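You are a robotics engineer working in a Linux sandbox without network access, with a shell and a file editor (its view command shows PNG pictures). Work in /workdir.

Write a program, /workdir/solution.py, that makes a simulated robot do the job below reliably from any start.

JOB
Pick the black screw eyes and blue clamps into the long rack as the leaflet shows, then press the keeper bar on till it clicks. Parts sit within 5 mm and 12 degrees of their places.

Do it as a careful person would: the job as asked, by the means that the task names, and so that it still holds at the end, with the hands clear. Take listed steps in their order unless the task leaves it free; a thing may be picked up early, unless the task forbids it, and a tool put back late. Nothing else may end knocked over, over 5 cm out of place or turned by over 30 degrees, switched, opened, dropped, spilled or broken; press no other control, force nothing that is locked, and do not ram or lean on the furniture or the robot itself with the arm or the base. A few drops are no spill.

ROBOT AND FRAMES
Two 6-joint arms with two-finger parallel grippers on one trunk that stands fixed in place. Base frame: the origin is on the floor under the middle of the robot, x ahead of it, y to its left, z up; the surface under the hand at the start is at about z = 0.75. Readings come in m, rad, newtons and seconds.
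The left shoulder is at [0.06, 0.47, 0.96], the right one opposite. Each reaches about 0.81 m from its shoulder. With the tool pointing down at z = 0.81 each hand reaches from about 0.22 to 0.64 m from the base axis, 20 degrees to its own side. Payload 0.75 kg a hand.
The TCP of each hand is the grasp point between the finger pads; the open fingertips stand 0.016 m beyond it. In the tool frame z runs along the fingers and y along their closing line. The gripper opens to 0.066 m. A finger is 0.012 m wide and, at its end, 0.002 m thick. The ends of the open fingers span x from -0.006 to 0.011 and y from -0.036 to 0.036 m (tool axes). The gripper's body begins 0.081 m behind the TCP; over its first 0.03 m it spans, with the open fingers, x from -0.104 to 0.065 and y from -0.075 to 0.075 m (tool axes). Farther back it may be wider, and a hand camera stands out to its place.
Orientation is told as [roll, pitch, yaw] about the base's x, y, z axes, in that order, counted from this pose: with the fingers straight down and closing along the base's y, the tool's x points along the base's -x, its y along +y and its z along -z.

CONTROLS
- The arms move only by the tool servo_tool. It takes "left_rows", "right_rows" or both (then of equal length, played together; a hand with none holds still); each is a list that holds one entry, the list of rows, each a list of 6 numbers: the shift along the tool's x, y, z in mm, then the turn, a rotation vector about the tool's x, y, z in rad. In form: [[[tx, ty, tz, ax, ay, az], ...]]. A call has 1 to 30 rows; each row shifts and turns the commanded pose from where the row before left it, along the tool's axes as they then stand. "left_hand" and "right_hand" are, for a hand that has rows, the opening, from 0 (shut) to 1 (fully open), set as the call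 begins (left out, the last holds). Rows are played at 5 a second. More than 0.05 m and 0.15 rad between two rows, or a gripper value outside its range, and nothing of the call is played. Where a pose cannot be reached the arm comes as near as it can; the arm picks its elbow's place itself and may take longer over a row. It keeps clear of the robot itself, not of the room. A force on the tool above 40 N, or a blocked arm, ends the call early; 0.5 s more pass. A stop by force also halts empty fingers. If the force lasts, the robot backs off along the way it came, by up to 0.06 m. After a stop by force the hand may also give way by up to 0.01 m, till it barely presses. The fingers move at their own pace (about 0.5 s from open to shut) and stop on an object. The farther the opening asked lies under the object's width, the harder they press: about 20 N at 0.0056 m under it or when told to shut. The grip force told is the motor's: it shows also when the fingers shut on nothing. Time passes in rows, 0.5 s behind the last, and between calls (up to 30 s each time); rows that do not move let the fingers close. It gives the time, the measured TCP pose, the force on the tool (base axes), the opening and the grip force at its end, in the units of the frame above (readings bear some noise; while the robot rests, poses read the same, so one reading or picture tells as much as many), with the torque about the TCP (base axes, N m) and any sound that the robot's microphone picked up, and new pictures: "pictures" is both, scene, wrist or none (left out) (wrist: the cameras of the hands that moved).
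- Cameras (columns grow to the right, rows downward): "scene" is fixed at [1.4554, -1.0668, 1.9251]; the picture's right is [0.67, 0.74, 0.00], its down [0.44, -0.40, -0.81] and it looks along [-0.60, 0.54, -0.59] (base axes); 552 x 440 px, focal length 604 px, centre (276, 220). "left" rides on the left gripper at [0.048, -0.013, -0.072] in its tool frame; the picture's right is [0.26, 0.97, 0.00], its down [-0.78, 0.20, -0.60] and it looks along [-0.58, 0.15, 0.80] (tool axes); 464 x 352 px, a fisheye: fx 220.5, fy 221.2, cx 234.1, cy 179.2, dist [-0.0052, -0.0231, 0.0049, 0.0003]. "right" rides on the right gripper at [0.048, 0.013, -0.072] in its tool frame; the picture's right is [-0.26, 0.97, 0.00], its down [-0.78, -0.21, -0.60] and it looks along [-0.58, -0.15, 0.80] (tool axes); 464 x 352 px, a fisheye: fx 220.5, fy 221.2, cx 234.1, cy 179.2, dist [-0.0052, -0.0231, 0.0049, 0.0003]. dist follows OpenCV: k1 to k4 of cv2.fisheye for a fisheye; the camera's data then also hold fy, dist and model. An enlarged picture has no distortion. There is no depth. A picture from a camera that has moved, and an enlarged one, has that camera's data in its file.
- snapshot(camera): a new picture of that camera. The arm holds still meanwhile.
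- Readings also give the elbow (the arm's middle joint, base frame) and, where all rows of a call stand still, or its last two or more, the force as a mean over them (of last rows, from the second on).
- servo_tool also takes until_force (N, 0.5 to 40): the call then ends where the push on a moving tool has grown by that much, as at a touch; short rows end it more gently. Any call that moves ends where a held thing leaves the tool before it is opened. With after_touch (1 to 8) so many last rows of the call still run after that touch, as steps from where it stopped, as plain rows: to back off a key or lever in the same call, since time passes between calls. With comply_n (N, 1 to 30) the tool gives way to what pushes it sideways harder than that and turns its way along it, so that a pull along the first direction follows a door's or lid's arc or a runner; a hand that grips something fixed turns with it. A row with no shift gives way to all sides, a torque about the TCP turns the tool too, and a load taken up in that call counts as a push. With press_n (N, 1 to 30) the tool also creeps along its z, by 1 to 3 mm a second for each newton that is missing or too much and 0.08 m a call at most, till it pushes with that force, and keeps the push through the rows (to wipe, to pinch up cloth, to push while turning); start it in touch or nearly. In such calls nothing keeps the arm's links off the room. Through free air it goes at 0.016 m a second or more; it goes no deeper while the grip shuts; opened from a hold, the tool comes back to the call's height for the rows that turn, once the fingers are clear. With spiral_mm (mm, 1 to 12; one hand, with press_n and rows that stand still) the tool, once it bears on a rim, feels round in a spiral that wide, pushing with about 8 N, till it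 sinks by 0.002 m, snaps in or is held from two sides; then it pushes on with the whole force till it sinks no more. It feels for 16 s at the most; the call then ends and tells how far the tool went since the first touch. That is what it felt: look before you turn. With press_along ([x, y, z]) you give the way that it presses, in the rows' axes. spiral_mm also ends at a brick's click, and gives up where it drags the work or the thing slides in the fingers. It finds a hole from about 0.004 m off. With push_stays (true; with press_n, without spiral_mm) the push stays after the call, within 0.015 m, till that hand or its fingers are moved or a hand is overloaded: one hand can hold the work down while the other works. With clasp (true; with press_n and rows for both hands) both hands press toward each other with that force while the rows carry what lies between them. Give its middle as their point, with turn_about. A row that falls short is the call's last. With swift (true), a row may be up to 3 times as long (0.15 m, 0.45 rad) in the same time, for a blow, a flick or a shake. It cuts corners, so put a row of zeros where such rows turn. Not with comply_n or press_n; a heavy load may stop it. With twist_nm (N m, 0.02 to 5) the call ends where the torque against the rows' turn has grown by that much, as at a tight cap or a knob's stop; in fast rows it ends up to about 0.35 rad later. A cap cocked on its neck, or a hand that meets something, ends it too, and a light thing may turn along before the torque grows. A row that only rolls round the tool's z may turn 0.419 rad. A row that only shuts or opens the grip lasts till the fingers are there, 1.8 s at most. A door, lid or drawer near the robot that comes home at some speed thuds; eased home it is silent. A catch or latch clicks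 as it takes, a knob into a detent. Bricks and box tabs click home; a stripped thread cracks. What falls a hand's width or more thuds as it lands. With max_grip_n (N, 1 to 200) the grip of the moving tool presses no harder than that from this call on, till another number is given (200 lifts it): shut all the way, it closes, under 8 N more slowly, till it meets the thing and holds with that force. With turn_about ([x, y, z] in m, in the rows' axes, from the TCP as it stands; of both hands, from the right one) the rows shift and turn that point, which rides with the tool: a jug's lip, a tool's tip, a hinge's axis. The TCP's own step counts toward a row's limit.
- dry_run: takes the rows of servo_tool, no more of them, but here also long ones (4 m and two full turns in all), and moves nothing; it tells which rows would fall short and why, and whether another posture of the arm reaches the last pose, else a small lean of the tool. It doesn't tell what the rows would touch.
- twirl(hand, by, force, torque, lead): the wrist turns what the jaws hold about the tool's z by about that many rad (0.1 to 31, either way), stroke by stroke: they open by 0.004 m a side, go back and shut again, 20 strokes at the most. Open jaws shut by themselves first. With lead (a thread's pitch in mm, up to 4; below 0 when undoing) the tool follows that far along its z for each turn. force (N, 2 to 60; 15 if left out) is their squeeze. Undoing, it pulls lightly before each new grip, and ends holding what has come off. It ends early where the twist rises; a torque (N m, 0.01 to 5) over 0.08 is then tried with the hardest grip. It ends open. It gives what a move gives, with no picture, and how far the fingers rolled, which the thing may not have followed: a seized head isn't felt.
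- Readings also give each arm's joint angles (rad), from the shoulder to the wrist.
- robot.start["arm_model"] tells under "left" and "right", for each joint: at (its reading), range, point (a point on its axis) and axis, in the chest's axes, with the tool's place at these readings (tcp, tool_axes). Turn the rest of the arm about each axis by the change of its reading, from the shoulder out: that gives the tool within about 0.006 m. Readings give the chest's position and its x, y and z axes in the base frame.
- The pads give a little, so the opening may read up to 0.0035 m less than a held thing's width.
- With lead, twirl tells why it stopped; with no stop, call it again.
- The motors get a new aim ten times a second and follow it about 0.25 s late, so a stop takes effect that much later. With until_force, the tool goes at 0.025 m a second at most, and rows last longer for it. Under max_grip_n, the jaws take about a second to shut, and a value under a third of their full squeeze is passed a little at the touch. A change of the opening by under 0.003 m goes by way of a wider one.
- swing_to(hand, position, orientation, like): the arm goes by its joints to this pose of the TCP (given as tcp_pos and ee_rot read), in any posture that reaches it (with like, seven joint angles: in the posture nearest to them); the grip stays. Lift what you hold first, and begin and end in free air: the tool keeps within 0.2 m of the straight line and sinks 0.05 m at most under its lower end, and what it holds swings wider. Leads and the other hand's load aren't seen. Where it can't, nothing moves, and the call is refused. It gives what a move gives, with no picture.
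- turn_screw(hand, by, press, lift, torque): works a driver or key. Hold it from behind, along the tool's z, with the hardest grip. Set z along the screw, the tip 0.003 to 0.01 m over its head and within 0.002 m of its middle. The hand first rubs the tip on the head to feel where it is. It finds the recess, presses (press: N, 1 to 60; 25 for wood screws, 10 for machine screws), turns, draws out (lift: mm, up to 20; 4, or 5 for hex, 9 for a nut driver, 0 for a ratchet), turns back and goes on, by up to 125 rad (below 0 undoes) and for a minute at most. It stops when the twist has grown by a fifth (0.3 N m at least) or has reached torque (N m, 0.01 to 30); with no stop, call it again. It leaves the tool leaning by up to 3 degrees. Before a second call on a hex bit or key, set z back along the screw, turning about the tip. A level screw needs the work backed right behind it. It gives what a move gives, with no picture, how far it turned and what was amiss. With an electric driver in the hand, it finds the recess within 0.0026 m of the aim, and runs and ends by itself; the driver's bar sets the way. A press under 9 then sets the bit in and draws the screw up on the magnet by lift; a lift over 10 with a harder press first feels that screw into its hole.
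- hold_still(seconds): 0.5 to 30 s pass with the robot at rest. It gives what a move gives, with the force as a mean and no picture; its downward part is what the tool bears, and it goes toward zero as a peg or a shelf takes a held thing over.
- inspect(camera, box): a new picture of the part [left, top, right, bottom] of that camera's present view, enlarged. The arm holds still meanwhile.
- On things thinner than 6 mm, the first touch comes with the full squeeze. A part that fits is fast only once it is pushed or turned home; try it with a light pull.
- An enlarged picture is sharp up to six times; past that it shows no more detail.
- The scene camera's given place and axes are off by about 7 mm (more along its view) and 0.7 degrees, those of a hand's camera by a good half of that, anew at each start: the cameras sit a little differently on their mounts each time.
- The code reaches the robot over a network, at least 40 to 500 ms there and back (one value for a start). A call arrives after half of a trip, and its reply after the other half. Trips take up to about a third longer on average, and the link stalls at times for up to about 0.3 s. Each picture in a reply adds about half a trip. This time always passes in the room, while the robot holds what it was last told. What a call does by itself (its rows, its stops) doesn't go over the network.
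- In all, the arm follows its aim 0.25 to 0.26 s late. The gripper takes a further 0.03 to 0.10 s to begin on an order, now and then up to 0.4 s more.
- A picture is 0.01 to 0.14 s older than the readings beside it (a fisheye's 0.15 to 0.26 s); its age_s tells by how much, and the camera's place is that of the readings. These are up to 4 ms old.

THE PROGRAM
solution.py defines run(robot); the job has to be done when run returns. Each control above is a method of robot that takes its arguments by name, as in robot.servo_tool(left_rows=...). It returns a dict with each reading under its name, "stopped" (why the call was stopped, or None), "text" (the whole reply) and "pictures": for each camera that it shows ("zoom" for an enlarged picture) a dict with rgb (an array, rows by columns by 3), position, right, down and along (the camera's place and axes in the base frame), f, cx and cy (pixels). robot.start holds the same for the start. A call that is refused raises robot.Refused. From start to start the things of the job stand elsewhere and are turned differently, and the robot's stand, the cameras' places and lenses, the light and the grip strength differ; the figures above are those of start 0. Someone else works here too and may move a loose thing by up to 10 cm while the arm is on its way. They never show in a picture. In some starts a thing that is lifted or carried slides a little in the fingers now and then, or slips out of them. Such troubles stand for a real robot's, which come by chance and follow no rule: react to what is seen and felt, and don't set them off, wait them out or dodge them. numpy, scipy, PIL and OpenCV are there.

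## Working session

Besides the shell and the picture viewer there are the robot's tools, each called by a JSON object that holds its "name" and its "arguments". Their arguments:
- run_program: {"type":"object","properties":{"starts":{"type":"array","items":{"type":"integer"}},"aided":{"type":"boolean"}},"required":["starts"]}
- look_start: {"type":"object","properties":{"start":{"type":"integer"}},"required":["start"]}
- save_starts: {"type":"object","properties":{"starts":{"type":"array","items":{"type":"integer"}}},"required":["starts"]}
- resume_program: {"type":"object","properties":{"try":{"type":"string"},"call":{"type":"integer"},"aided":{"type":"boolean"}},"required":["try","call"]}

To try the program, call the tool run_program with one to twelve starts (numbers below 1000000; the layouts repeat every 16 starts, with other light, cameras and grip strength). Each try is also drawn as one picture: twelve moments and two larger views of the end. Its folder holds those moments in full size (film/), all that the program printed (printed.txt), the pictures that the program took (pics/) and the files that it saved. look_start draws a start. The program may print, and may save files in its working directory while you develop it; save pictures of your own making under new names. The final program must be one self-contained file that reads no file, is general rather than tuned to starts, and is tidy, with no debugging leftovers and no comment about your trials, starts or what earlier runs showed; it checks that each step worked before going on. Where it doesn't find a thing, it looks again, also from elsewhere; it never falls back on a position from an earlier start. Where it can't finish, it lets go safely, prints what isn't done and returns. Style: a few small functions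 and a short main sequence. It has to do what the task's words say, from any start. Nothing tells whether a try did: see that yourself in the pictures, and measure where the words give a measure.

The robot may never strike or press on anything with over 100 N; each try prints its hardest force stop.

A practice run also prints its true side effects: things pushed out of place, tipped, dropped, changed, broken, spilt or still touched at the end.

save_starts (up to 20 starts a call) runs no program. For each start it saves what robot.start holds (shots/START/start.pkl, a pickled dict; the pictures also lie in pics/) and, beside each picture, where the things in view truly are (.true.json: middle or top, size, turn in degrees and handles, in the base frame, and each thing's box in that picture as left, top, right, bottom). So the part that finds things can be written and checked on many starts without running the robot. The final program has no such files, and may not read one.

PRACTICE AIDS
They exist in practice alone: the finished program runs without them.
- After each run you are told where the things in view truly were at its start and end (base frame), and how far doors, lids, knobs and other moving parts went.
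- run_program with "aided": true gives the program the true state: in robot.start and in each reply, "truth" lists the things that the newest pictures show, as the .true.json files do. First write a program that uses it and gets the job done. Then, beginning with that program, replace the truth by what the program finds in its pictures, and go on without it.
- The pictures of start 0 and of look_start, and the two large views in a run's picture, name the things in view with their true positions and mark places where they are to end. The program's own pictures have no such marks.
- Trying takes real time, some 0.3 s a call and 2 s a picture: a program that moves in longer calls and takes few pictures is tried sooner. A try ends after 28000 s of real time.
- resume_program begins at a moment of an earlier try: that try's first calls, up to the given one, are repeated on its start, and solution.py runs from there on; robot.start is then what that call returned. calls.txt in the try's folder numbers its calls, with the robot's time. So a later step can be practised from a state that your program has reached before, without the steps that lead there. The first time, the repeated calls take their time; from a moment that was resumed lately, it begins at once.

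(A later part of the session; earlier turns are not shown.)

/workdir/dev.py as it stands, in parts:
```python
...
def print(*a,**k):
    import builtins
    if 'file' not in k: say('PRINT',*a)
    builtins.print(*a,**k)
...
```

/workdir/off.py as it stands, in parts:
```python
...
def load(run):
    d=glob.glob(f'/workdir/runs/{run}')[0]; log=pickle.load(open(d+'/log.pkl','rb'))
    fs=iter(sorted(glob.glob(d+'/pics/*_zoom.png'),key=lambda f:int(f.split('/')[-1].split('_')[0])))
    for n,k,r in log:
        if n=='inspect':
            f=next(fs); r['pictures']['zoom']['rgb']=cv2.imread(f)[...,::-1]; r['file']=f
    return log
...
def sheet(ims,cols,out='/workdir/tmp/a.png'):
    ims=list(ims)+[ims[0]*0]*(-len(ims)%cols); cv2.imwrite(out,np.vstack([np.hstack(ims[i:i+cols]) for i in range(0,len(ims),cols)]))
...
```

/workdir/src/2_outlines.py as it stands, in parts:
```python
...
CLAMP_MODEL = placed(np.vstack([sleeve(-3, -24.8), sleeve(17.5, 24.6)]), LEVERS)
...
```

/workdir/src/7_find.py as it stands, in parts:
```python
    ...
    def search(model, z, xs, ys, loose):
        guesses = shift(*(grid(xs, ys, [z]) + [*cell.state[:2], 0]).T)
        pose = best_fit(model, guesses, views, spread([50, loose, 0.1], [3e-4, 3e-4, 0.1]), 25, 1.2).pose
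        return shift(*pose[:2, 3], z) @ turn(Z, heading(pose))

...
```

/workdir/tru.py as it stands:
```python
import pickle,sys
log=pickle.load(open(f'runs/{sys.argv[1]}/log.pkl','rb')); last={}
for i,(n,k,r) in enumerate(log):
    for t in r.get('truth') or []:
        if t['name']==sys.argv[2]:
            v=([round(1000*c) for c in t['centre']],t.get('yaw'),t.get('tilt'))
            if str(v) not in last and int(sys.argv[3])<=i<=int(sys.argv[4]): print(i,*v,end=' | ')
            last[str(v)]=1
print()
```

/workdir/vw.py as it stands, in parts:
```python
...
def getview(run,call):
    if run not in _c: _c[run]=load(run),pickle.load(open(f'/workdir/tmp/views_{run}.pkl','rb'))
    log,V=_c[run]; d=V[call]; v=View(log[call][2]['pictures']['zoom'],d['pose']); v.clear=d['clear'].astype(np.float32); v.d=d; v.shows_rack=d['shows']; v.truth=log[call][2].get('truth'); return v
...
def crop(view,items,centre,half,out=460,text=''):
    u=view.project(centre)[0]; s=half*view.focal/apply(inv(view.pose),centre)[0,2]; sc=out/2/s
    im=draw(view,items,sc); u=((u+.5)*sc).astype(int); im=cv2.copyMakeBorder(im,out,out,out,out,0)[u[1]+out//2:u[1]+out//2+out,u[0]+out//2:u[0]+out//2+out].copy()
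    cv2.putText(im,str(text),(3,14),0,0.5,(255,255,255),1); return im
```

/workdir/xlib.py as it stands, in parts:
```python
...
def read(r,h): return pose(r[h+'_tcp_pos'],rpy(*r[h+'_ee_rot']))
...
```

```bash
cd /workdir; cat vw.py; cat an19.py; cat an28.py; cat an24.py; cat dev.py rec.py brief.sh
```

```text
exec(open('/workdir/off.py').read())
_c={}
def getview(run,call):
    if run not in _c: _c[run]=load(run),pickle.load(open(f'/workdir/tmp/views_{run}.pkl','rb'))
    log,V=_c[run]; d=V[call]; v=View(log[call][2]['pictures']['zoom'],d['pose']); v.clear=d['clear'].astype(np.float32); v.d=d; v.shows_rack=d['shows']; v.truth=log[call][2].get('truth'); return v
def calls(run):
    if run not in _c: _c[run]=load(run),pickle.load(open(f'/workdir/tmp/views_{run}.pkl','rb'))
    return sorted(_c[run][1])
def crop(view,items,centre,half,out=460,text=''):
    u=view.project(centre)[0]; s=half*view.focal/apply(inv(view.pose),centre)[0,2]; sc=out/2/s
    im=draw(view,items,sc); u=((u+.5)*sc).astype(int); im=cv2.copyMakeBorder(im,out,out,out,out,0)[u[1]+out//2:u[1]+out//2+out,u[0]+out//2:u[0]+out//2+out].copy()
    cv2.putText(im,str(text),(3,14),0,0.5,(255,255,255),1); return im
exec(open('rep.py').read())
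run_name=sys.argv[1]; STOP[0]=int(sys.argv[2])
VIEWS={}
_look=Cell.look
def look(self,arm,points,margin):
    v=_look(self,arm,points,margin); VIEWS[len(_robot[0].log)-1]=dict(pose=v.pose.copy(),clear=v.clear.astype(bool),tool=arm.tool,rack=self.rack,shows=v.shows_rack,side=arm.side,width=arm.width,hold=arm.hold,things=[(t.kind.name,t.pose.copy(),t is arm.load) for t in self.things],state=self.state.copy(),cov=self.covariance.copy(),furn=dict(self.furniture),angles=arm.angles); return v
Cell.look=look
dev(Replay(run_name),_run,'tmp/rep.txt')
pickle.dump(VIEWS,open(f'tmp/views_{run_name}.pkl','wb'))
__name__='x'; exec(open('an24.py').read())
import re
_p=plainer; PL=[0]; RAT=[]
def plainer(a,b):
    r=_p(a,b); PL[0]=r,'%s n%.0f/%.0f s%.2f/%.2f'%('plain' if r is a else 'FREE ',a.matched,b.matched,a.share,b.share)+' ratio %.2f ftilt %.0f'%(b.merit/a.merit,np.degrees(np.arccos(min(1,b.pose[2,2])))); RAT.append((b.merit/a.merit,np.degrees(np.arccos(min(1,b.pose[2,2]))))); return r
for r in sys.argv[1:]:
    TR=truths(r); cs=calls(r); L=open(f'runs/{r}/out.txt').read().splitlines(); log=_c[r][0]
    class R: start=log[0][2]
    cell=Cell(R); ok=[]
    for a,b in itertools.pairwise(L):
        if 'examine' in b and 'identify' in a:
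            c=int(a[1:a.index(']')]); kind=[k for k in KINDS if k.name.endswith(a.split()[2])][0]; spot=np.array(re.findall(r'\[([^\]]*)\]',a)[1].split(),float)
            if c not in cs: continue
            vs=[getview(r,k) for k in(cs[cs.index(c)-1],c)]; cell.state[:]=vs[1].d['state']; arm=cell.arms[vs[1].d['side']=='right']
            cell.things=[Thing([k for k in KINDS if k.name==n][0],T) for n,T,h in vs[1].d['things']]; me=min(cell.things,key=lambda t:norm(t.middle-spot))
            for v in vs: v.pose=arm.camera_at(v.d['angles']); cell.hide_things(v,me)
            p=identify(kind,spot,vs); f,txt=PL[0]; T,rk=TR[c]; k,P,tilt=min([t for t in T+TR[c-1][0] if t[0] is kind],key=lambda t:norm((t[1]-f.pose)[:3,3]))
            est=np.degrees(np.arccos(min(1,f.pose[2,2])))
            if p is not None and tilt<=1 and est<1 and abs(f.pose[2,3]-P[2,3])<1.6 and f.share>.6: ok.append((f.pose[2,3]-P[2,3],*RAT[-1])); continue
            print(r[-1],c,kind.name[-5:],'ok' if p is not None else 'NO',txt,'base %.0f'%norm((vs[0].pose-vs[1].pose)[:3,3]),'z %.1f/%.0f tilt %.0f/%d'%(Thing(kind,f.pose).middle[2],P[2,3],est,tilt),cell.is_seat(kind,f.pose))
    print(r,len(ok),np.round(ok,2).T)
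exec(open('vw.py').read())
def truths(r):
    """per call: list of (kind, pose from truth (level), tilt, z), rack pose"""
    calls(r); log=_c[r][0]; out={}; rk=None
    for i,(n,k,rep) in enumerate(log):
        L=[]
        for t in rep.get('truth') or []:
            if 'centre' not in t: continue
            P=shift(*np.multiply(t['centre'],1000))@turn(Z,np.radians(t.get('yaw',0)))
            if t['name']=='peg rack': rk=shift(z=767-P[2,3])@P@turn(Z,np.pi/2)
            if t['name']=='blue spring clamp': L.append((CLAMP,P@shift(y=-7.8),t.get('tilt',0)))
            if t['name']=='black screw eye': L.append((EYE,P@turn(Z,np.pi)@shift(25.4),t.get('tilt',0)))
            if t['name']=='keeper bar': L.append((BAR,P,t.get('tilt',0)))
        out[i]=L,rk
    return out
def flat_samples(kind,runs,far=270):
    S=[]
    for r in runs:
        TR=truths(r)
        for c in calls(r):
            L,rk=TR[c]
            for k,P,tilt in L:
                if k is not kind or tilt>0 or c<46: continue
                v=getview(r,c); G=shift(*(v.d['rack']-rk)[:2,3])@P; u=v.project(G[:3,3])[0]
                if norm((G-v.pose)[:3,3])>far or not (60<u).all() or not (u<404).all() or P[2,3]>779: continue
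                f=fit(kind.model,G,[v],spread([5,5,.05],[1e-4,1e-4,.02]),6)
                if f.share>.35 and f.matched>25: S.append((r,c,v,f.pose))
    return S
if __name__=='__main__':
    S=flat_samples(CLAMP,['019_start8','019_start3','019_start1']); print(len(S))
    pickle.dump([(r,c,P) for r,c,v,P in S],open('tmp/flatclamps.pkl','wb'))
    sheet([crop(v,[],P[:3,3],33,230,f'{r[-1]} {c}') for r,c,v,P in S[::max(1,len(S)//24)][:24]],6)

_out=None; _depth=[0]; _robot=[None]; FITS=[]
def say(*a):
    if _out: print(f'[{len(_robot[0].log)-1}]'+' '*_depth[0],*a,file=_out,flush=True)
def fmt(v):
    if isinstance(v,np.ndarray) and v.shape==(4,4):
        T=v if v[2,2]>-0.3 else v@DOWN
        return '<%.1f %.1f %.1f|%.1f %.1f %.1f>'%(*T[:3,3],*Rotation.from_matrix(T[:3,:3]).as_euler('ZYX',degrees=True))
    if isinstance(v,Thing): return v.kind.name.split()[-1]+fmt(v.pose)
    if isinstance(v,Kind): return v.name.split()[-1]
    if isinstance(v,Arm): return v.side[0].upper()
    if isinstance(v,Fit): return 'fit%s n%.0f s%.2f'%(fmt(v.pose),v.matched,v.share)
    if isinstance(v,Plan): return 'plan inf' if v.cost>1e9 else 'plan %.1f %s grip%s to%s'%(v.cost,fmt(v.arm),fmt(v.grip['tool']@FINGERTIP@turn(X,np.pi)),fmt(v.target))
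    if isinstance(v,(bool,np.bool_,str,int)) or v is None: return str(v)
    if isinstance(v,float): return '%.2f'%v
    if isinstance(v,np.ndarray) and v.size<7: return str(v.round(1))
    return ''
def trace(name,after=None,enter=False):
    if name not in globals(): return
    f=globals()[name]
    def g(*a,**k):
        if enter: say(name,*filter(None,map(fmt,a)))
        _depth[0]+=1; t=time.process_time(); n=len(_robot[0].log)
        try: r=f(*a,**k)
        except Failed as e: say(name,'FAILED',e); raise
        finally: _depth[0]-=1
        t=time.process_time()-t
        if after or not enter: say(name,after(r,a,len(_robot[0].log)-n) if after else fmt(r),'cpu%.0f'%t if t>2 else '')
        return r
    globals()[name]=g
_fit=fit; _best=best_fit; _inbest=[0]
def fit(model,guess,views,*a,**k):
    r=_fit(model,guess,views,*a,**k)
    if not _inbest[0]: FITS.append((len(_robot[0].log)-1,model,r,[(v,v.pose) for v in views])); del FITS[:-KEEP]
    return r
def best_fit(model,guesses,views,*a):
    _inbest[0]=1; r=_best(model,guesses,views,*a); _inbest[0]=0; FITS.append((len(_robot[0].log)-1,model,r,[(v,v.pose) for v in views])); return r
_plainer=plainer; _pl=['']
def plainer(a,b):
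    r=_plainer(a,b); _pl[0]='%s n%.0f/%.0f s%.2f/%.2f'%('plain' if r is a else 'FREE',a.matched,b.matched,a.share,b.share); _pl[1:]=[r]; return r
KEEP=100
def last(i=-1): return 'n%.0f s%.2f'%(FITS[i][2].matched,FITS[i][2].share)
for n in ('transfer','pick','insert','calibrate','survey','let_go','set_down','free_hands'): trace(n,enter=True)
trace('plan_with'); trace('press_home',lambda r,a,n:f'{r} x{n} '); trace('misfit',lambda r,a,n:'%.2f %.1f %s'%(*r,fmt(inv(a[1])@a[0].pose)))
trace('examine',lambda r,a,n:f'{fmt(a[1])} seated={a[2].seated} {fmt(inv(a[0].rack)@a[2].pose)}')
trace('identify',lambda r,a,n:f'{fmt(a[0])} {fmt(a[1])} {"NO" if r is None else "ok"} {fmt(_pl[1].pose)} {_pl[0]}')
trace('settle',lambda r,a,n:f'{r} x{n} z{a[1][2,3]:.0f} {fmt(((a[0].tool-a[1])@FINGERTIP)[:3,3])}')
trace('check_hold',lambda r,a,n:f'w{a[1].width:.1f} grip{fmt(inv(a[1].hold)@FINGERTIP@turn(X,np.pi))} {_pl[0]} rack {_learned[0]}')
trace('find_rack',lambda r,a,n:fmt(a[0].rack)+last())
trace('find_furniture',lambda r,a,n:' '.join(k+fmt(v[0] if k!='leaflet' else v[0]@shift(z=25)@inv(PANEL)) for k,v in a[0].furniture.items() if k in('leaflet','pad','foam')))
_learn=Cell.learn; _learned=['']
def learn(self,arm,view,model,where):
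    global cell
    cell=self; a=inv(self.rack)@arm.tool; del FITS[:]; r=_learn(self,arm,view,model,where); f=max(x[2] for x in FITS)
    d=(inv(self.rack)@arm.tool-a)[:3,3]; _learned[0]='%s n%.0f s%.2f'%(r,f.matched,f.share)
    if (r and norm(d)>3) or (not r and f.matched/max(f.share,1e-3)>100): say('learn',fmt(arm),len(FITS),_learned[0],fmt(d))
    return r
Cell.learn=learn
_run=run
def print(*a,**k):
    import builtins
    if 'file' not in k: say('PRINT',*a)
    builtins.print(*a,**k)
def run(robot): dev(robot,_run)
def dev(robot,body,out='out.txt'):
    global _out
    live=not hasattr(type(robot),'replay'); robot=_robot[0]=Rec(robot) if live else robot; _out=open(out,'w')
    try: body(robot)
    except Exception: say(traceback.format_exc()); print('EXC',traceback.format_exc()[-300:]) if live else 0
    finally:
        if live: robot.save()


import pickle, time, traceback
class Rec:
    def __init__(s,robot): s.robot=robot; s.log=[('start',{},robot.start)]; s.start=robot.start; s.Refused=robot.Refused
    def __getattr__(s,n):
        def f(**k):
            r=getattr(s.robot,n)(**k); c=dict(r); c['pictures']={a:{x:y for x,y in p.items() if x!='rgb'} for a,p in r.get('pictures',{}).items()}
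            s.log.append((n,k,c)); return r
        return f
    def save(s,name='log.pkl'): pickle.dump(s.log,open(name,'wb'))
#!/bin/bash
# brief.sh RUN [from to] [pattern to drop]
awk -v a=${2:-0} -v b=${3:-99999} '{n=substr($1,2)+0; if(n>=a&&n<=b)print}' runs/$1/out.txt | grep -v "${4:-settle\|identify\|check_hold\|let_go\|insert \|pick \|misfit}" | sed 's/plan_with //; s/  */ /g' | cut -c1-135
```

View /workdir/start0/pics/000_scene.png

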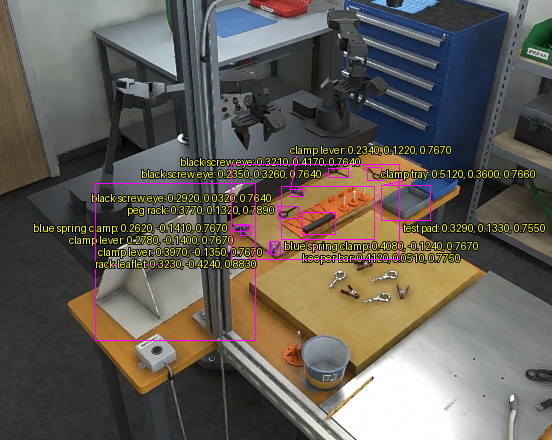

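```bash
cd /workdir && cat lay.py | head -30; cat off.py; cat > lay2.py <<'EOF'
import json,glob,numpy as np
for s in range(16):
    T={}
    for f in glob.glob(f'shots/{s}/pics/*.true.json')+glob.glob(f'shots/{s}/*.true.json'):
        d=json.load(open(f)); d=d if isinstance(d,list) else d.get('things',d)
        for t in d:
            if 'centre' in t: T[(t['name'],tuple(t['centre']))]=t
    rk=[t for t in T.values() if t['name']=='peg rack']
    out=[]
    for t in T.values():
        if t['name'] in('black screw eye','blue spring clamp','keeper bar'):
            c=np.array(t['centre'])*1000; r=np.array(rk[0]['centre'])*1000 if rk else 0*c
            out.append('%s(%d,%d,%d|y%d t%d)%s'%(t['name'].split()[-1][0],*c,t.get('yaw',0),t.get('tilt',0),'*' if abs(c-r)[0]<75 and abs(c-r)[1]<190 else ''))
    print(s,'rack',np.array(rk[0]['centre'][:2])*1000 if rk else None,rk[0].get('yaw') if rk else '',' '.join(sorted(out)))
EOF
python lay2.py
```

```text
import json,glob,numpy as np
def layout(k):
    seen={}
    for f in glob.glob(f'/workdir/shots/{k}/pics/*.true.json'):
        for t in json.load(open(f))['things']:
            seen[(t['name'],tuple(t['centre']))]=t
    return list(seen.values())
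if __name__=='__main__':
  for k in range(16):
    L=layout(k); g=lambda n:[t for t in L if t['name']==n]
    s=lambda t:'(%d,%d,%d y%d t%d)'%(*[round(1000*v) for v in t['centre']],t.get('yaw',0),t.get('tilt',0))
    s2=lambda t:'(%d,%d y%d)'%(*[round(1000*v) for v in t['centre'][:2]],t.get('yaw',0))
    print(k,'R',*map(s2,g('peg rack')),'P',*map(s2,g('test pad')),'L',*map(s2,g('rack leaflet')),'B',*map(s2,g('keeper bar')))
    print('   E',*map(s,g('black screw eye')),' C',*map(s,g('blue spring clamp')))
import glob,pickle,sys
for f in sorted(glob.glob('/workdir/src/*.py')): exec(compile(open(f).read(),f,'exec'))
np.set_printoptions(suppress=True,linewidth=220,precision=2)
def load(run):
    d=glob.glob(f'/workdir/runs/{run}')[0]; log=pickle.load(open(d+'/log.pkl','rb'))
    fs=iter(sorted(glob.glob(d+'/pics/*_zoom.png'),key=lambda f:int(f.split('/')[-1].split('_')[0])))
    for n,k,r in log:
        if n=='inspect':
            f=next(fs); r['pictures']['zoom']['rgb']=cv2.imread(f)[...,::-1]; r['file']=f
    return log
def draw(view,items,sc=1.0,text=''):
    im=cv2.resize(np.clip(view.rgb[...,::-1]*(0.6+0.6*view.clear[...,None]),0,255).astype(np.uint8),None,fx=sc,fy=sc,interpolation=cv2.INTER_CUBIC)
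    for model,T in items:
        P,N,kind=outline(model,T,view); e=find_edges(model,T,view,1.5)
        for u,g in zip(view.project(P) if len(P) else [],np.abs(e[:,6])<np.hypot(e[:,7],0.35)):
            cv2.circle(im,tuple(np.round(((u+0.5)*sc-0.5)*16).astype(int).tolist()),12,(0,255,0) if g else (255,0,255),-1,cv2.LINE_AA,4)
    cv2.putText(im,str(text),(3,14),0,0.5,(255,255,255),1)
    return im
def sheet(ims,cols,out='/workdir/tmp/a.png'):
    ims=list(ims)+[ims[0]*0]*(-len(ims)%cols); cv2.imwrite(out,np.vstack([np.hstack(ims[i:i+cols]) for i in range(0,len(ims),cols)]))
def show(T): return np.r_[T[:3,3],Rotation.from_matrix(T[:3,:3]).as_euler('ZYX',degrees=True)].round(1)
0 rack [377. 132.] -91.0 b(412,51,775|y-91 t0)* c(233,138,767|y0 t0) c(262,-141,767|y89 t0) c(408,-124,767|y-45 t0) e(235,326,764|y9 t0) e(292,32,764|y91 t0) e(321,417,764|y160 t1)
1 rack [481.  14.] -91.0 b(515,-67,775|y-91 t0)* c(320,-165,767|y142 t0) c(350,3,767|y72 t0) c(444,-214,767|y-67 t0) e(398,155,764|y91 t0) e(403,321,760|y107 t10) e(484,326,759|y-94 t9)
2 rack [488.  30.] -90.0 b(525,-50,775|y-90 t0)* c(320,-58,764|y-150 t18) c(474,-240,767|y-102 t0) c(533,-224,767|y67 t0) e(333,153,766|y-24 t21) e(375,-237,764|y16 t0) e(496,362,753|y-5 t0)
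3 rack [388. 130.] -90.0 b(425,50,775|y-90 t0)* c(207,109,752|y73 t90) c(236,168,767|y169 t0) c(313,-106,767|y30 t0) e(229,17,764|y51 t17) e(300,339,764|y-174 t0) e(327,477,753|y49 t0)
4 rack [438.  80.] -90.0 b(474,0,775|y-90 t0)* c(295,-188,767|y47 t0) c(334,283,767|y-162 t0) c(519,-114,756|y-101 t28) e(260,114,753|y-86 t0) e(283,-100,764|y74 t0) e(306,209,764|y31 t0)
5 rack [427. 170.] -88.0 b(465,91,775|y-88 t0)* c(292,-43,767|y5 t0) c(343,-98,767|y150 t0) c(412,-30,767|y22 t0) e(281,59,764|y-47 t0) e(301,307,764|y-67 t0) e(310,431,764|y106 t0)
6 rack [488.  30.] -90.0 b(525,-50,775|y-90 t0)* c(350,11,767|y15 t0) c(440,390,756|y41 t0) c(513,-220,767|y119 t0) e(330,217,764|y22 t17) e(333,-91,765|y27 t21) e(481,258,764|y-15 t0)
7 rack [448. -74.] -87.0 b(523,-133,758|y-93 t0) c(268,47,768|y-96 t90) c(275,-138,764|y-79 t29) c(342,-289,767|y-79 t0) e(295,161,764|y-100 t0) e(332,-89,764|y75 t0) e(384,273,759|y155 t21)
8 rack [438. 180.] -90.0 b(475,100,775|y-90 t0)* c(307,193,767|y34 t0) c(310,39,767|y-176 t0) c(358,-77,767|y-1 t0) e(309,409,764|y-98 t0) e(441,449,764|y52 t0) e(464,-95,764|y170 t0)
9 rack [438. 130.] -90.0 b(475,50,775|y-90 t0)* c(329,-92,767|y-90 t0) c(417,-120,767|y-171 t0) c(487,-86,767|y-28 t0) e(307,86,764|y-47 t0) e(332,256,764|y141 t0) e(377,474,753|y6 t0)
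10 rack [388.  80.] -90.0 b(425,0,775|y-90 t0)* c(225,36,756|y-82 t0) c(264,146,767|y-89 t0) c(296,60,767|y-105 t0) e(210,-90,753|y81 t0) e(297,290,764|y99 t0) e(381,308,764|y-15 t0)
11 rack [438.  80.] -90.0 b(475,0,775|y-90 t0)* c(254,355,756|y116 t26) c(276,115,766|y-153 t22) c(381,-167,767|y-69 t0) e(268,-15,758|y106 t44) e(327,223,764|y41 t0) e(431,425,753|y-37 t0)
12 rack [538. 130.] -90.0 b(575,50,775|y-90 t0)* c(366,-98,752|y103 t90) c(395,394,767|y7 t0) c(513,-85,767|y-100 t0) e(391,301,764|y-98 t0) e(414,116,764|y-21 t0) e(488,-146,764|y-176 t0)
13 rack [382.  28.] -89.0 b(419,-52,775|y-89 t0)* c(250,-137,767|y113 t0) c(377,234,767|y96 t0) c(415,-194,767|y100 t0) e(272,227,764|y-10 t0) e(275,-19,764|y123 t0) e(295,326,760|y56 t12)
14 rack [421.   5.] -89.0 b(459,-75,775|y-89 t0)* c(267,-175,767|y88 t0) c(273,83,767|y-148 t0) c(341,-228,767|y-47 t0) e(319,-6,764|y60 t0) e(339,288,763|y-88 t15) e(414,281,764|y109 t0)
15 rack [388.  77.] -91.0 b(423,-50,775|y-90 t0)* c(246,-203,767|y103 t0) c(302,-112,767|y-2 t0) c(389,291,767|y-1 t0) e(225,-74,764|y-113 t0) e(277,172,764|y-94 t0) e(290,302,764|y-170 t0)
```

```bash
cd /workdir && grep -n "bar" runs/020_start23/out.txt | sed 's/  */ /g' | cut -c1-150 | head -40
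```

```text
27:[48] identify bar [ 517.3 -130.5 764. ] NO <516.7 -131.9 756.8|-92.4 0.0 -0.0> plain n75/76 s0.47/0.48 
36:[57] identify bar [186.2 317.7 764. ] NO <228.4 352.2 769.9|90.1 -0.0 0.0> plain n67/68 s0.43/0.46 
47:[70] identify bar [ 518.5 -132. 764. ] NO <520.2 -133.4 758.9|84.7 0.0 -0.0> plain n24/26 s0.15/0.17 
77:[101] identify bar [ 516.4 -132. 764. ] NO <524.4 -138.9 746.9|87.6 -0.0 0.0> plain n79/78 s0.53/0.54 
84:[112] identify bar [186.9 314. 764. ] NO <226.7 323.2 759.4|-90.1 -0.8 3.5> FREE n14/70 s0.09/0.46 
86:[116] identify bar [ 518.1 -128.1 764. ] NO <518.0 -132.0 757.1|87.6 -0.0 -0.0> plain n78/73 s0.50/0.46 
89:[124] identify bar [ 520.8 -130.1 764. ] NO <518.2 -132.4 757.6|-92.3 -0.0 -0.0> plain n56/55 s0.36/0.35 
250:[363] PRINT Setback: no loose keeper bar is in sight.
255:[374] identify bar [ 516.6 -129.3 764. ] NO <522.9 -135.2 749.0|-92.3 0.0 -0.0> plain n84/86 s0.54/0.54 
257:[380] identify bar [178.1 229. 764. ] NO <150.1 225.7 768.1|90.4 -0.0 0.0> plain n10/9 s0.07/0.07 
260:[385] identify bar [ 518.6 -119.9 764. ] ok <518.5 -131.3 757.2|-92.4 0.0 -0.0> plain n91/91 s0.58/0.58 
274:[422] transfer bar<518.5 -131.3 757.2|-92.4 0.0 -0.0>
275:[426] identify bar [ 518.5 -131.3 757.2] ok <517.4 -132.1 757.2|87.8 -0.0 0.0> plain n176/177 s0.58/0.58 
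279:[426] pick R bar<517.4 -132.1 757.2|87.8 -0.0 0.0>
281:[429] pick FAILED a keeper bar has moved
282:[429] transfer FAILED a keeper bar has moved
283:[429] PRINT Setback: a keeper bar has moved.
288:[438] identify bar [ 516.5 -148.5 764. ] ok <516.1 -128.5 762.4|87.7 0.0 0.0> plain n76/78 s0.66/0.68 
291:[445] identify bar [182.8 249.8 764. ] NO <156.0 290.8 772.6|90.2 -0.0 0.0> plain n66/66 s0.43/0.48 
307:[486] transfer bar<516.1 -128.5 762.4|87.7 0.0 0.0>
308:[490] identify bar [ 516.1 -128.5 762.4] NO <517.5 -131.7 757.5|87.7 -0.0 -0.0> plain n159/161 s0.52/0.53 
309:[490] examine FAILED a keeper bar is no longer where it was
310:[490] transfer FAILED a keeper bar is no longer where it was
311:[490] PRINT Setback: a keeper bar is no longer where it was.
315:[503] identify bar [205.1 293.6 764. ] NO <226.5 287.6 764.0|-90.0 -0.0 -0.0> plain n62/62 s0.44/0.44 
317:[507] identify bar [ 519.9 -101.2 764. ] ok <518.8 -132.5 757.3|-92.3 0.0 -0.0> plain n103/106 s0.65/0.68 
332:[545] transfer bar<518.8 -132.5 757.3|-92.3 0.0 -0.0>
333:[549] identify bar [ 518.8 -132.5 757.3] NO <517.3 -132.1 757.5|87.6 -0.0 0.0> plain n164/162 s0.54/0.53 
334:[549] examine FAILED a keeper bar is no longer where it was
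335:[549] transfer FAILED a keeper bar is no longer where it was
336:[549] PRINT Setback: a keeper bar is no longer where it was.
342:[563] identify bar [189.5 266.7 764. ] NO <228.1 259.7 765.7|-90.0 0.0 -0.0> plain n67/67 s0.44/0.46 
344:[564] identify bar [ 516.2 -129.2 764. ] ok <517.9 -132.4 757.6|-92.4 0.0 -0.0> plain n95/96 s0.60/0.61 
346:[568] identify bar [188.6 321.8 764. ] NO <228.5 326.0 762.7|-90.1 -0.0 -0.0> plain n66/70 s0.45/0.46 
447:[715] identify bar [ 515.4 -141. 764. ] NO <515.7 -130.5 760.4|87.4 0.0 0.0> plain n56/58 s0.42/0.44 
451:[721] identify bar [197.3 174.4 764. ] NO <225.5 192.4 764.1|89.7 0.0 -0.0> plain n67/67 s0.44/0.44 
452:[724] identify bar [189.2 303.9 764. ] NO <225.1 288.9 764.8|89.8 -0.0 0.0> plain n63/66 s0.44/0.44 
455:[729] identify bar [ 516.6 -131.3 764. ] NO <516.4 -133.4 757.0|87.5 -0.0 0.0> plain n84/83 s0.54/0.53 
458:[737] identify bar [ 517.7 -132.9 764. ] NO <517.3 -132.4 757.2|-92.5 -0.0 -0.0> plain n50/53 s0.32/0.34 
494:[787] identify bar [180.6 304. 764. ] NO <180.7 322.0 763.5|89.7 0.0 0.0> plain n11/11 s0.07/0.07 
```

```bash
cd /workdir && ./brief.sh 020_start24 150 330 "settle\|identify\|let_go\|pick " | grep -n -B28 -A6 "does not go" | cut -c1-140 | head -60
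```

```text
11-[175] check_hold w4.9 grip<-34.3 0.0 -1.9|-2.3 -0.0 0.0> plain n73/72 s0.94/0.94 rack True n406 s0.88 
12-[179] check_hold w4.9 grip<-34.4 0.3 -2.3|-3.0 -0.1 0.0> plain n76/76 s0.82/0.83 rack True n106 s0.75 
13-[179] misfit 0.87 1.4 <0.2 0.6 1.4|1.1 0.0 0.3> 
14-[186] examine L seated=True <25.2 136.0 9.9|-0.7 0.0 -0.0> 
15-[186] transfer clamp<307.1 187.7 761.0|34.5 9.5 3.0>
16-[190] examine L seated=False <-125.2 6.3 -0.3|33.9 0.0 -0.0> 
17-[190] plan 0.0 L grip<-17.4 -13.0 0.3|14.9 0.0 -0.0> to<415.1 159.7 773.0|-0.0 0.0 0.0> 
18-[190] plan 8.2 R grip<-17.4 -13.0 2.8|14.9 -30.0 -0.0> to<415.1 105.7 773.0|-0.0 0.0 0.0> 
19-[198] check_hold w2.2 grip<-17.9 -13.1 -0.9|14.9 -0.0 0.0> plain n36/40 s0.88/0.92 rack True n134 s0.77 
20-[198] plan 0.0 L grip<-17.4 -13.0 0.3|14.9 0.0 -0.0> to<415.6 160.6 773.0|0.3 0.0 0.0> 
21-[198] insert L <-17.5 -21.8 6.0|-0.0 0.0 0.0>
22-[200] check_hold w2.2 grip<-17.9 -13.3 -1.3|15.0 0.0 0.2> plain n37/41 s0.93/0.95 rack True n247 s0.86 
23-[204] check_hold w2.2 grip<-19.5 -12.8 -4.5|14.0 8.0 7.7> FREE n31/41 s0.84/0.86 rack True n154 s0.81 
24-[204] misfit 1.70 -0.3 <-0.4 0.0 5.0|1.5 -9.3 -5.3> 
25-[209] check_hold w2.2 grip<-19.2 -12.6 -5.2|14.3 8.0 7.7> plain n40/45 s0.92/0.73 rack True n142 s0.69 
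26-[209] misfit 1.38 5.0 <-0.8 -0.9 5.2|-0.4 -0.3 0.1> 
27-[212] check_hold w2.2 grip<-19.1 -12.6 -5.3|14.8 8.0 7.7> plain n42/42 s0.95/0.70 rack True n151 s0.79 
28-[212] misfit 1.97 3.9 <1.5 -1.1 4.1|-0.3 -0.5 -0.2> 
29-[215] check_hold w2.2 grip<-19.1 -12.6 -5.4|14.8 8.0 7.7> plain n38/42 s0.93/0.95 rack True n136 s0.71 
30-[215] misfit 1.14 4.0 <0.3 -1.0 4.1|0.1 -0.2 -0.2> 
31-[218] check_hold w2.2 grip<-18.9 -12.2 -6.2|15.2 6.6 9.2> FREE n38/44 s0.93/0.94 rack True n140 s0.75 
32-[218] misfit 1.94 4.1 <1.4 -1.2 4.4|-0.1 0.5 -2.0> 
33-[222] check_hold w2.2 grip<-18.9 -12.2 -6.3|15.2 6.6 9.2> plain n42/44 s0.96/0.69 rack True n146 s0.82 
34-[222] misfit 1.54 3.7 <0.9 -1.2 3.8|0.1 -0.2 -0.2> 
35-[225] check_hold w2.2 grip<-18.8 -12.2 -6.3|15.3 6.6 9.2> plain n41/42 s0.94/0.75 rack True n138 s0.76 
36-[225] misfit 1.38 3.4 <0.5 -1.2 3.6|0.1 -0.2 -0.2> 
37-[228] check_hold w2.2 grip<-18.8 -12.2 -6.3|15.3 6.6 9.2> plain n45/44 s0.96/0.74 rack True n139 s0.79 
38-[228] misfit 1.33 3.4 <0.5 -1.2 3.6|0.0 -0.4 -0.3> 
39:[228] insert FAILED the blue clamp does not go into its seat
40:[228] transfer FAILED the blue clamp does not go into its seat
41:[228] PRINT Setback: the blue clamp does not go into its seat.
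42-[228] free_hands
43-[229] set_down L <306.7 187.0 766.7|33.8 0.0 -0.0>
44-[231] check_hold w2.2 grip<-19.0 -12.1 -6.1|14.8 6.6 9.2> plain n31/32 s0.67/0.76 rack True n112 s0.75 
45-[241] learn L 15 True n499 s0.88 [-0.7 -7.5 0.4]
46-[241] find_rack <431.7 186.6 767.0|-0.3 0.0 0.0>n324 s0.57 
47-[241] survey
```

```bash
cd /workdir && python tru.py 020_start24 "blue spring clamp" 197 232 | cut -c1-150 | head -30; python tru.py 020_start24 "peg rack" 197 232 | cut -c1-150 | head; cat > an30.py <<'EOF'
exec(open('vw.py').read())
r='020_start24'; ims=[]
for c in (198,200,204,209,215,228):
    v=getview(r,c); T=[t for t in v.d['things'] if t[2]][0][1]
    ims.append(crop(v,[(CLAMP_MODEL,T)],T[:3,3],45,400,c))
sheet(ims,3)
EOF
python an30.py
```

```text
197 [306, 193, 823] 34.0 0 | 199 [421, 168, 807] 1.0 1 | 200 [421, 168, 807] 0.0 1 | 201 [421, 165, 799] 0.0 0 | 202 [421, 166, 782] 0.0 0 | 203 [420,
213 [437, 180, 789] -90.0 0 | 229 [436, 182, 789] -91.0 0 | 
```

View /workdir/tmp/a.png

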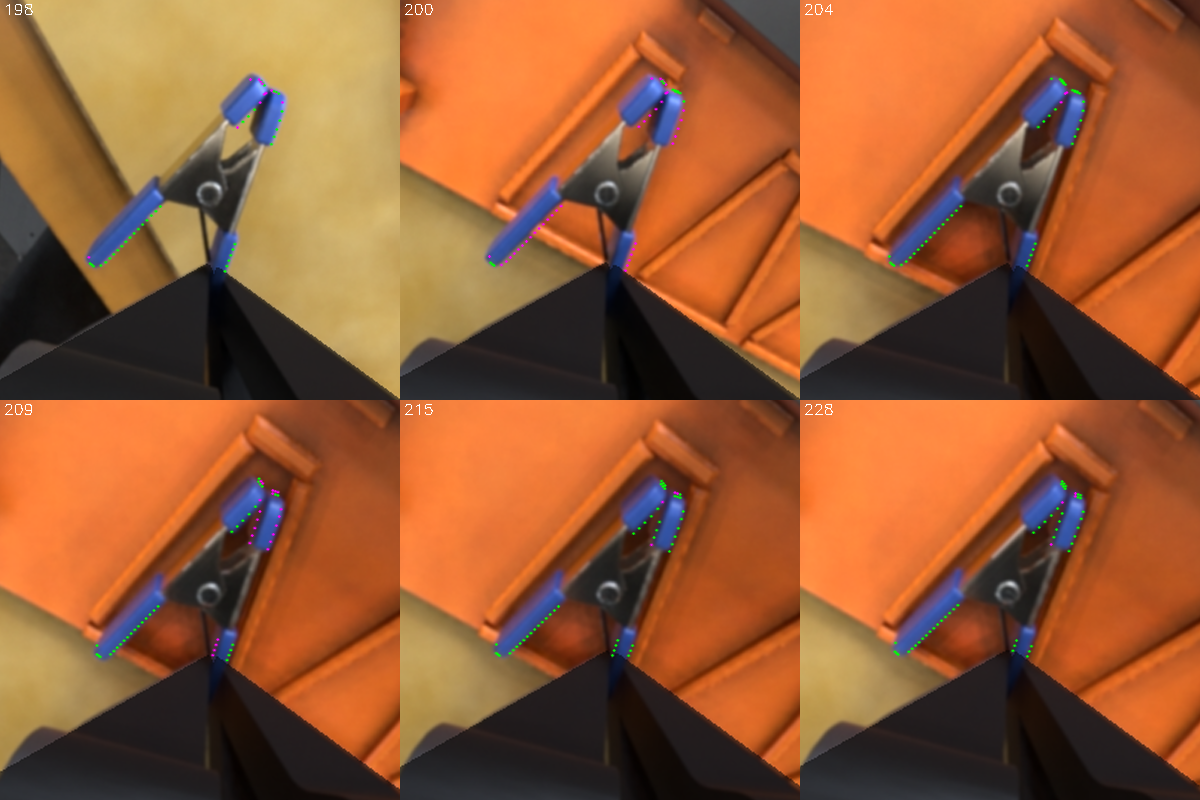

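```bash
cd /workdir && cat > an31.py <<'EOF'
import re,sys,glob,numpy as np
for f in sorted(glob.glob(f'runs/{sys.argv[1]}*/out.txt')):
    cur=None; out=[]
    for l in open(f):
        m=re.search(r' pick [LR] (\w+)',l)
        if m: cur=[m[1][0]+l[:l.index(']')+1]]; out.append(cur); first=None
        m=re.search(r'check_hold w(\S+) grip<(\S+) (\S+) (\S+)\|.*> (\w+) n(\d+)/(\d+) s(\S+)/(\S+)',l)
        if m and cur is not None:
            cur.append('%s'%(m[4])+('F%s/%s,%s/%s'%(m[6],m[7],m[8][1:],m[9][1:]) if m[5]=='FREE' else ('' if float(m[8])>.75 else 's'+m[8][1:])))
    print(f[5:16],' | '.join(' '.join(c) for c in out))
EOF
python an31.py 020; cat > an32.py <<'EOF'
import re,sys,glob,numpy as np
R=[]
for f in sorted(glob.glob(f'runs/{sys.argv[1]}*/out.txt')):
    L=open(f).read().splitlines()
    for i,l in enumerate(L):
        if re.search(r' pick [LR] ',l):
            s=[x for x in L[i+1:i+7] if 'settle' in x][:3]
            if len(s)==3: R.append(l.split()[3][0]+re.sub(r'.*settle (\w)\w+ x(\d) z\d+ \[.* (\S+) *\].*',r'\1\2:\3',s[2].replace('[ ','[').replace(' ]',']')))
print(' '.join(R))
EOF
python an32.py 020
```

```text
020_start17 e[76] -3.1 -1.5 -0.0s.75 | e[102] -2.4 -2.4 -2.9s.71 | e[129] -2.5 -2.3 -3.0 | c[156] 0.5 0.9 2.1F33/58,.83/.86 0.8 0.6 | c[202] 0.9 1.2 1.5 | c[229] 0.4 0.1 0.1 | b[292] -3.5 -3.6 | b[345] -3.6 -3.7 -3.7
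020_start19 e[83] -0.3 | e[139] -1.7 -1.9 -2.6 | e[166] -1.7 -1.5 -1.9 | e[194] -2.7 -1.9 -2.6s.73 | c[225] | c[277] -0.1 -0.2 0.6F31/48,.82/.89 0.6 0.5 0.6 | c[410] 1.3 2.0 -0.2F40/59,.98/.00 -0.2 | c[488] | c[673]
020_start20 e[73] -5.0F71/81,.78/.89 -3.3 -3.6s.71 | e[106] -0.4 -0.5 -1.3 | e[133] -3.1 -3.1 -3.8 | c[158] -0.6 -3.1F39/62,.97/.00 -3.2 | c[185] 2.0 2.4 2.4 | c[217] 1.0 0.2 0.6 | b[269] -2.0 -1.9 -1.9
020_start23 e[75] -2.2 -2.0 -2.1 | e[129] -1.3 -1.2 -2.0s.60 | e[159] -2.0 -1.8 -2.8 | e[184] -2.5 -2.9 -3.2 | c[212] 0.7F35/45,.67/.82 0.6 0.3F54/65,.95/.00 | c[240] 0.0F32/40,.61/.87 0.1 | c[267] -0.5 -0.6 1.9F36/53,.88/.98 | c[299] 0.2 0.1 0.0 -0.1 -0.0 -0.0 | b[426] | e[610] -2.8 -2.1 -2.2 -2.5 | e[647] -3.1 -2.6F73/80,.84/.93 -2.9 -2.9 -3.2 -2.9 -2.8 -2.8 -2.8 -2.8 -3.3 | e[745] -2.4 -1.0 -1.0s.62 | e[1185] -3.4F74/82,.85/.93 -1.3 -2.2 | e[1210] -1.1 -0.5 -0.7 | e[1240] 0.7 0.4 -0.8 -0.4F63/71,.86/.93 | e[1270] -0.8 -0.5 -0.6 -0.4 | e[1304] 0.3 -0.2 -0.8 | e[1333] -0.6 -1.4 -0.7 | e[1397] -2.5 -2.2 -2.4s.53 | e[1459] -1.8 -2.3 -2.6s.72
020_start24 e[76] -1.8 -2.1 -2.6 | e[104] -3.0 -3.0 -3.5 | e[133] -0.9 -0.6 | e[164] -1.7 -1.9 -2.3 | c[190] -0.9 -1.3 -4.5F31/41,.84/.86 -5.2 -5.3 -5.4 -6.2F38/44,.93/.94 -6.3 -6.3 -6.3 -6.1s.67 | c[270] -0.3 -0.3 -0.2 | c[296] 0.1 0.0 -1.5F34/41,.89/.96 | c[330] 0.8 0.7 0.6 | b[379] -2.1F57/65,.95/.98 -1.7 -1.4
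020_start26 e[81] -0.4s.62 0.3 | e[114] -2.5 -2.6 -1.8s.67 | e[145] -2.5 -2.4 -3.2s.66 | e[176] -2.5 -3.0F73/84,.83/.95 -2.6s.69 | c[203] -0.1 -0.5 1.4F38/48,.93/.98 1.4 1.5 | c[239] 0.1 0.1 -2.0F36/65,.95/.00 -1.9 -2.1 -2.2 -2.1 | c[297] 1.5 1.9 1.9 0.8F43/59,.77/.87 1.2F37/57,.87/.00 1.7s.74 2.1s.73 | b[361] -2.4 -3.6F64/71,.93/.00 -3.7
020_start27 e[72] -2.2F72/84,.80/.93 -2.5 -2.2F49/54,.56/.61 -2.0s.61 | e[103] -2.0 -2.0 -2.6s.72 | e[129] -2.4 -1.6 -1.6 | c[154] 0.5 0.7 0.8 | c[180] 0.4 -0.0F57/66,.98/.99 0.1 | c[209] -0.6 -1.1 -1.2 | b[260] -4.2 -1.7 -1.5
020_start28 e[71] -2.3 -2.2 -2.7 | e[99] -2.1 -2.0 -2.5 | e[127] -0.4 -0.3 | e[160] -2.2 -2.2 -2.9s.70 | c[185] -0.1 -0.7 -2.8F50/58,.86/.00 | c[217] 0.9 0.8 | c[243] 1.1 1.4 1.5 | c[275] -0.0s.63 -0.1s.70 | c[301] 1.0 1.1F36/46,.83/.88 2.8F50/63,.89/.94 | b[353] -1.2 1.3F90/101,.81/.86 | b[400] -4.0 -5.8F92/103,.91/.00 -5.9 -5.9
eT1:0.4 eT1:0.4 eT1:0.7 cT1:0.1 cT2:0.7 cT1:-0.4 bT1:0.8 bT1:0.7 eT1:0.1 eT1:0.6 eF4:2.2 eT1:0.7 cF4:6.2 cT1:0.6 cT1:-0.3 eT1:-1. eT1:0.1 eT1:0.7 cT1:-0.6 cT2:0.3 cT1:-0.9 bT1:0.5 eT1:1.1 eF4:1.9 eT1:-0.8 eT1:-0.1 cT1:-0.9 cT1:-0.1 cT1:-0.6 cT1:-0.6 eT1:-0.2 eT2:-1.1 eT1:0.7 eT1:-0.6 eT1:-0.3 eT1:0.3 eT1:1. eT1:0.8 eT1:0.2 eT1:0.4 eT1:0.7 eT1:-0.1 eT1:-0.3 eT1:0.9 eT1:1. cT1:-0.4 cT1:0.3 cT1:0.9 cT1:0.1 bT1:0.8 eF4:2. eT1:0.4 eT4:0.8 eT1:0.5 cT1:0. cT2:-0.3 cT1:0.4 bT2:0.8 eT1:0.8 eT1:0.3 eT1:0.5 cT1:-0.9 cT1:0.1 cT1:0.1 bT1:0.3 eT1:0.4 eT1:1.1 eF4:4.1 eT1:0.6 cT1:-0.2 cT1:0.4 cT1:0.3 cF4:1.4 cT1:-1. bT1:-0.2 bT2:-1.
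```

```bash
cd /workdir && ./brief.sh 020_start19 215 700 "settle\|let_go\|insert \|misfit\|plan_with\|identify eye\|identify bar\|learn\|check_hold" | grep -v "identify clamp \[ *[3-5]\|examine . seated=True" | cut -c1-140 | head -50
```

```text
[221] transfer clamp<209.1 109.9 760.9|73.3 14.8 91.3>
[225] identify clamp [208.5 107.9 761.4] ok <210.4 110.7 757.6|73.3 14.7 89.6> FREE n30/97 s0.29/0.53 
[225] examine L seated=False <-181.1 -16.1 -9.4|72.9 14.7 89.6> 
[225] pick L clamp<210.4 110.7 757.6|73.3 14.7 89.6>
[235] pick FAILED the blue clamp is not in the fingers
[235] transfer FAILED the blue clamp is not in the fingers
[235] PRINT Setback: the blue clamp is not in the fingers.
[235] free_hands
[243] find_rack <389.7 127.5 767.0|0.1 0.0 0.0>n468 s0.84 
[243] survey
[248] identify clamp [195.9 107.5 764. ] ok <196.4 108.0 752.8|62.4 -0.0 0.0> plain n52/54 s0.90/0.90 
[249] identify clamp [242.9 174.1 764. ] ok <238.7 174.5 762.0|169.1 0.0 -0.0> plain n80/86 s0.95/0.93 
[272] find_furniture leaflet<334.2 -433.0 752.0|-4.7 0.0 0.0> pad<342.2 127.6 740.0|0.1 0.0 0.0> foam<687.8 -51.9 760.0|0.1 0.0 0.0> 
[272] transfer clamp<238.7 174.5 762.0|169.1 0.0 -0.0>
[277] identify clamp [240.8 174.1 762. ] ok <239.8 174.6 764.8|169.0 -0.0 -0.0> plain n159/155 s0.86/0.86 
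[277] examine L seated=False <-150.0 47.6 -2.2|169.0 -0.0 -0.0> 
[277] pick L clamp<239.8 174.6 764.8|169.0 -0.0 -0.0>
[310] transfer clamp<196.4 108.0 752.8|62.4 -0.0 0.0>
[314] identify clamp [195.4 106.1 752.8] ok <197.7 109.2 753.5|62.3 -0.0 -0.0> plain n58/64 s0.55/0.51 
[314] examine L seated=False <-193.1 -18.2 -13.5|62.1 -0.0 -0.0> 
[319] identify clamp [196.7 107.3 753.5] NO <199.0 104.9 755.3|62.4 0.0 -0.0> plain n46/48 s0.35/0.29 
[319] examine FAILED a blue clamp is no longer where it was
[319] transfer FAILED a blue clamp is no longer where it was
[319] PRINT Setback: a blue clamp is no longer where it was.
[319] free_hands
[325] find_rack <389.2 128.4 767.0|0.1 0.0 0.0>n423 s0.79 
[325] survey
[336] identify clamp [195.5 110.4 764. ] ok <195.7 108.8 756.0|62.3 -1.0 3.2> FREE n44/50 s0.66/0.69 
[355] find_furniture leaflet<333.2 -432.6 752.0|-4.8 0.0 0.0> pad<341.4 127.5 740.0|0.1 0.0 0.0> foam<687.0 -51.9 760.0|0.2 0.0 0.0> 
[355] transfer clamp<195.7 108.8 756.0|62.3 -1.0 3.2>
[361] identify clamp [194.7 106.9 756. ] ok <197.3 109.1 754.4|62.4 -0.0 0.0> plain n52/55 s0.45/0.45 
[361] examine L seated=False <-191.9 -17.7 -12.6|62.2 -0.0 0.0> 
[366] identify clamp [196.3 107.2 754.4] NO <197.4 108.2 755.0|62.5 0.0 0.0> plain n42/43 s0.36/0.29 
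[366] examine FAILED a blue clamp is no longer where it was
[366] transfer FAILED a blue clamp is no longer where it was
[366] PRINT Setback: a blue clamp is no longer where it was.
[366] free_hands
[372] find_rack <388.5 127.7 767.0|0.0 0.0 0.0>n227 s0.41 
[372] survey
[406] find_furniture leaflet<332.9 -432.9 752.0|-4.6 0.0 0.0> pad<339.9 126.9 740.0|0.1 0.0 0.0> foam<685.6 -52.6 760.0|0.1 0.0 0.0> 
[406] transfer clamp<316.1 -118.5 762.0|30.3 0.0 0.0>
[410] examine R seated=False <-69.3 -243.2 -1.0|30.1 0.0 0.0> 
[410] pick R clamp<319.6 -116.1 766.0|30.2 0.0 0.0>
[438] PRINT Setback: no loose blue clamp is in sight.
[438] free_hands
[444] find_rack <388.8 127.6 767.0|0.1 0.0 0.0>n382 s0.75 
[444] survey
[457] identify clamp [193.3 106.1 764. ] ok <194.9 108.1 750.6|62.4 0.0 0.0> plain n50/51 s0.56/0.57 
[477] find_furniture leaflet<333.3 -432.8 752.0|-4.7 0.0 0.0> pad<340.6 127.5 740.0|0.1 0.0 0.0> foam<686.7 -51.7 760.0|0.2 0.0 0.0> 
[477] transfer clamp<194.9 108.1 750.6|62.4 0.0 0.0>
```

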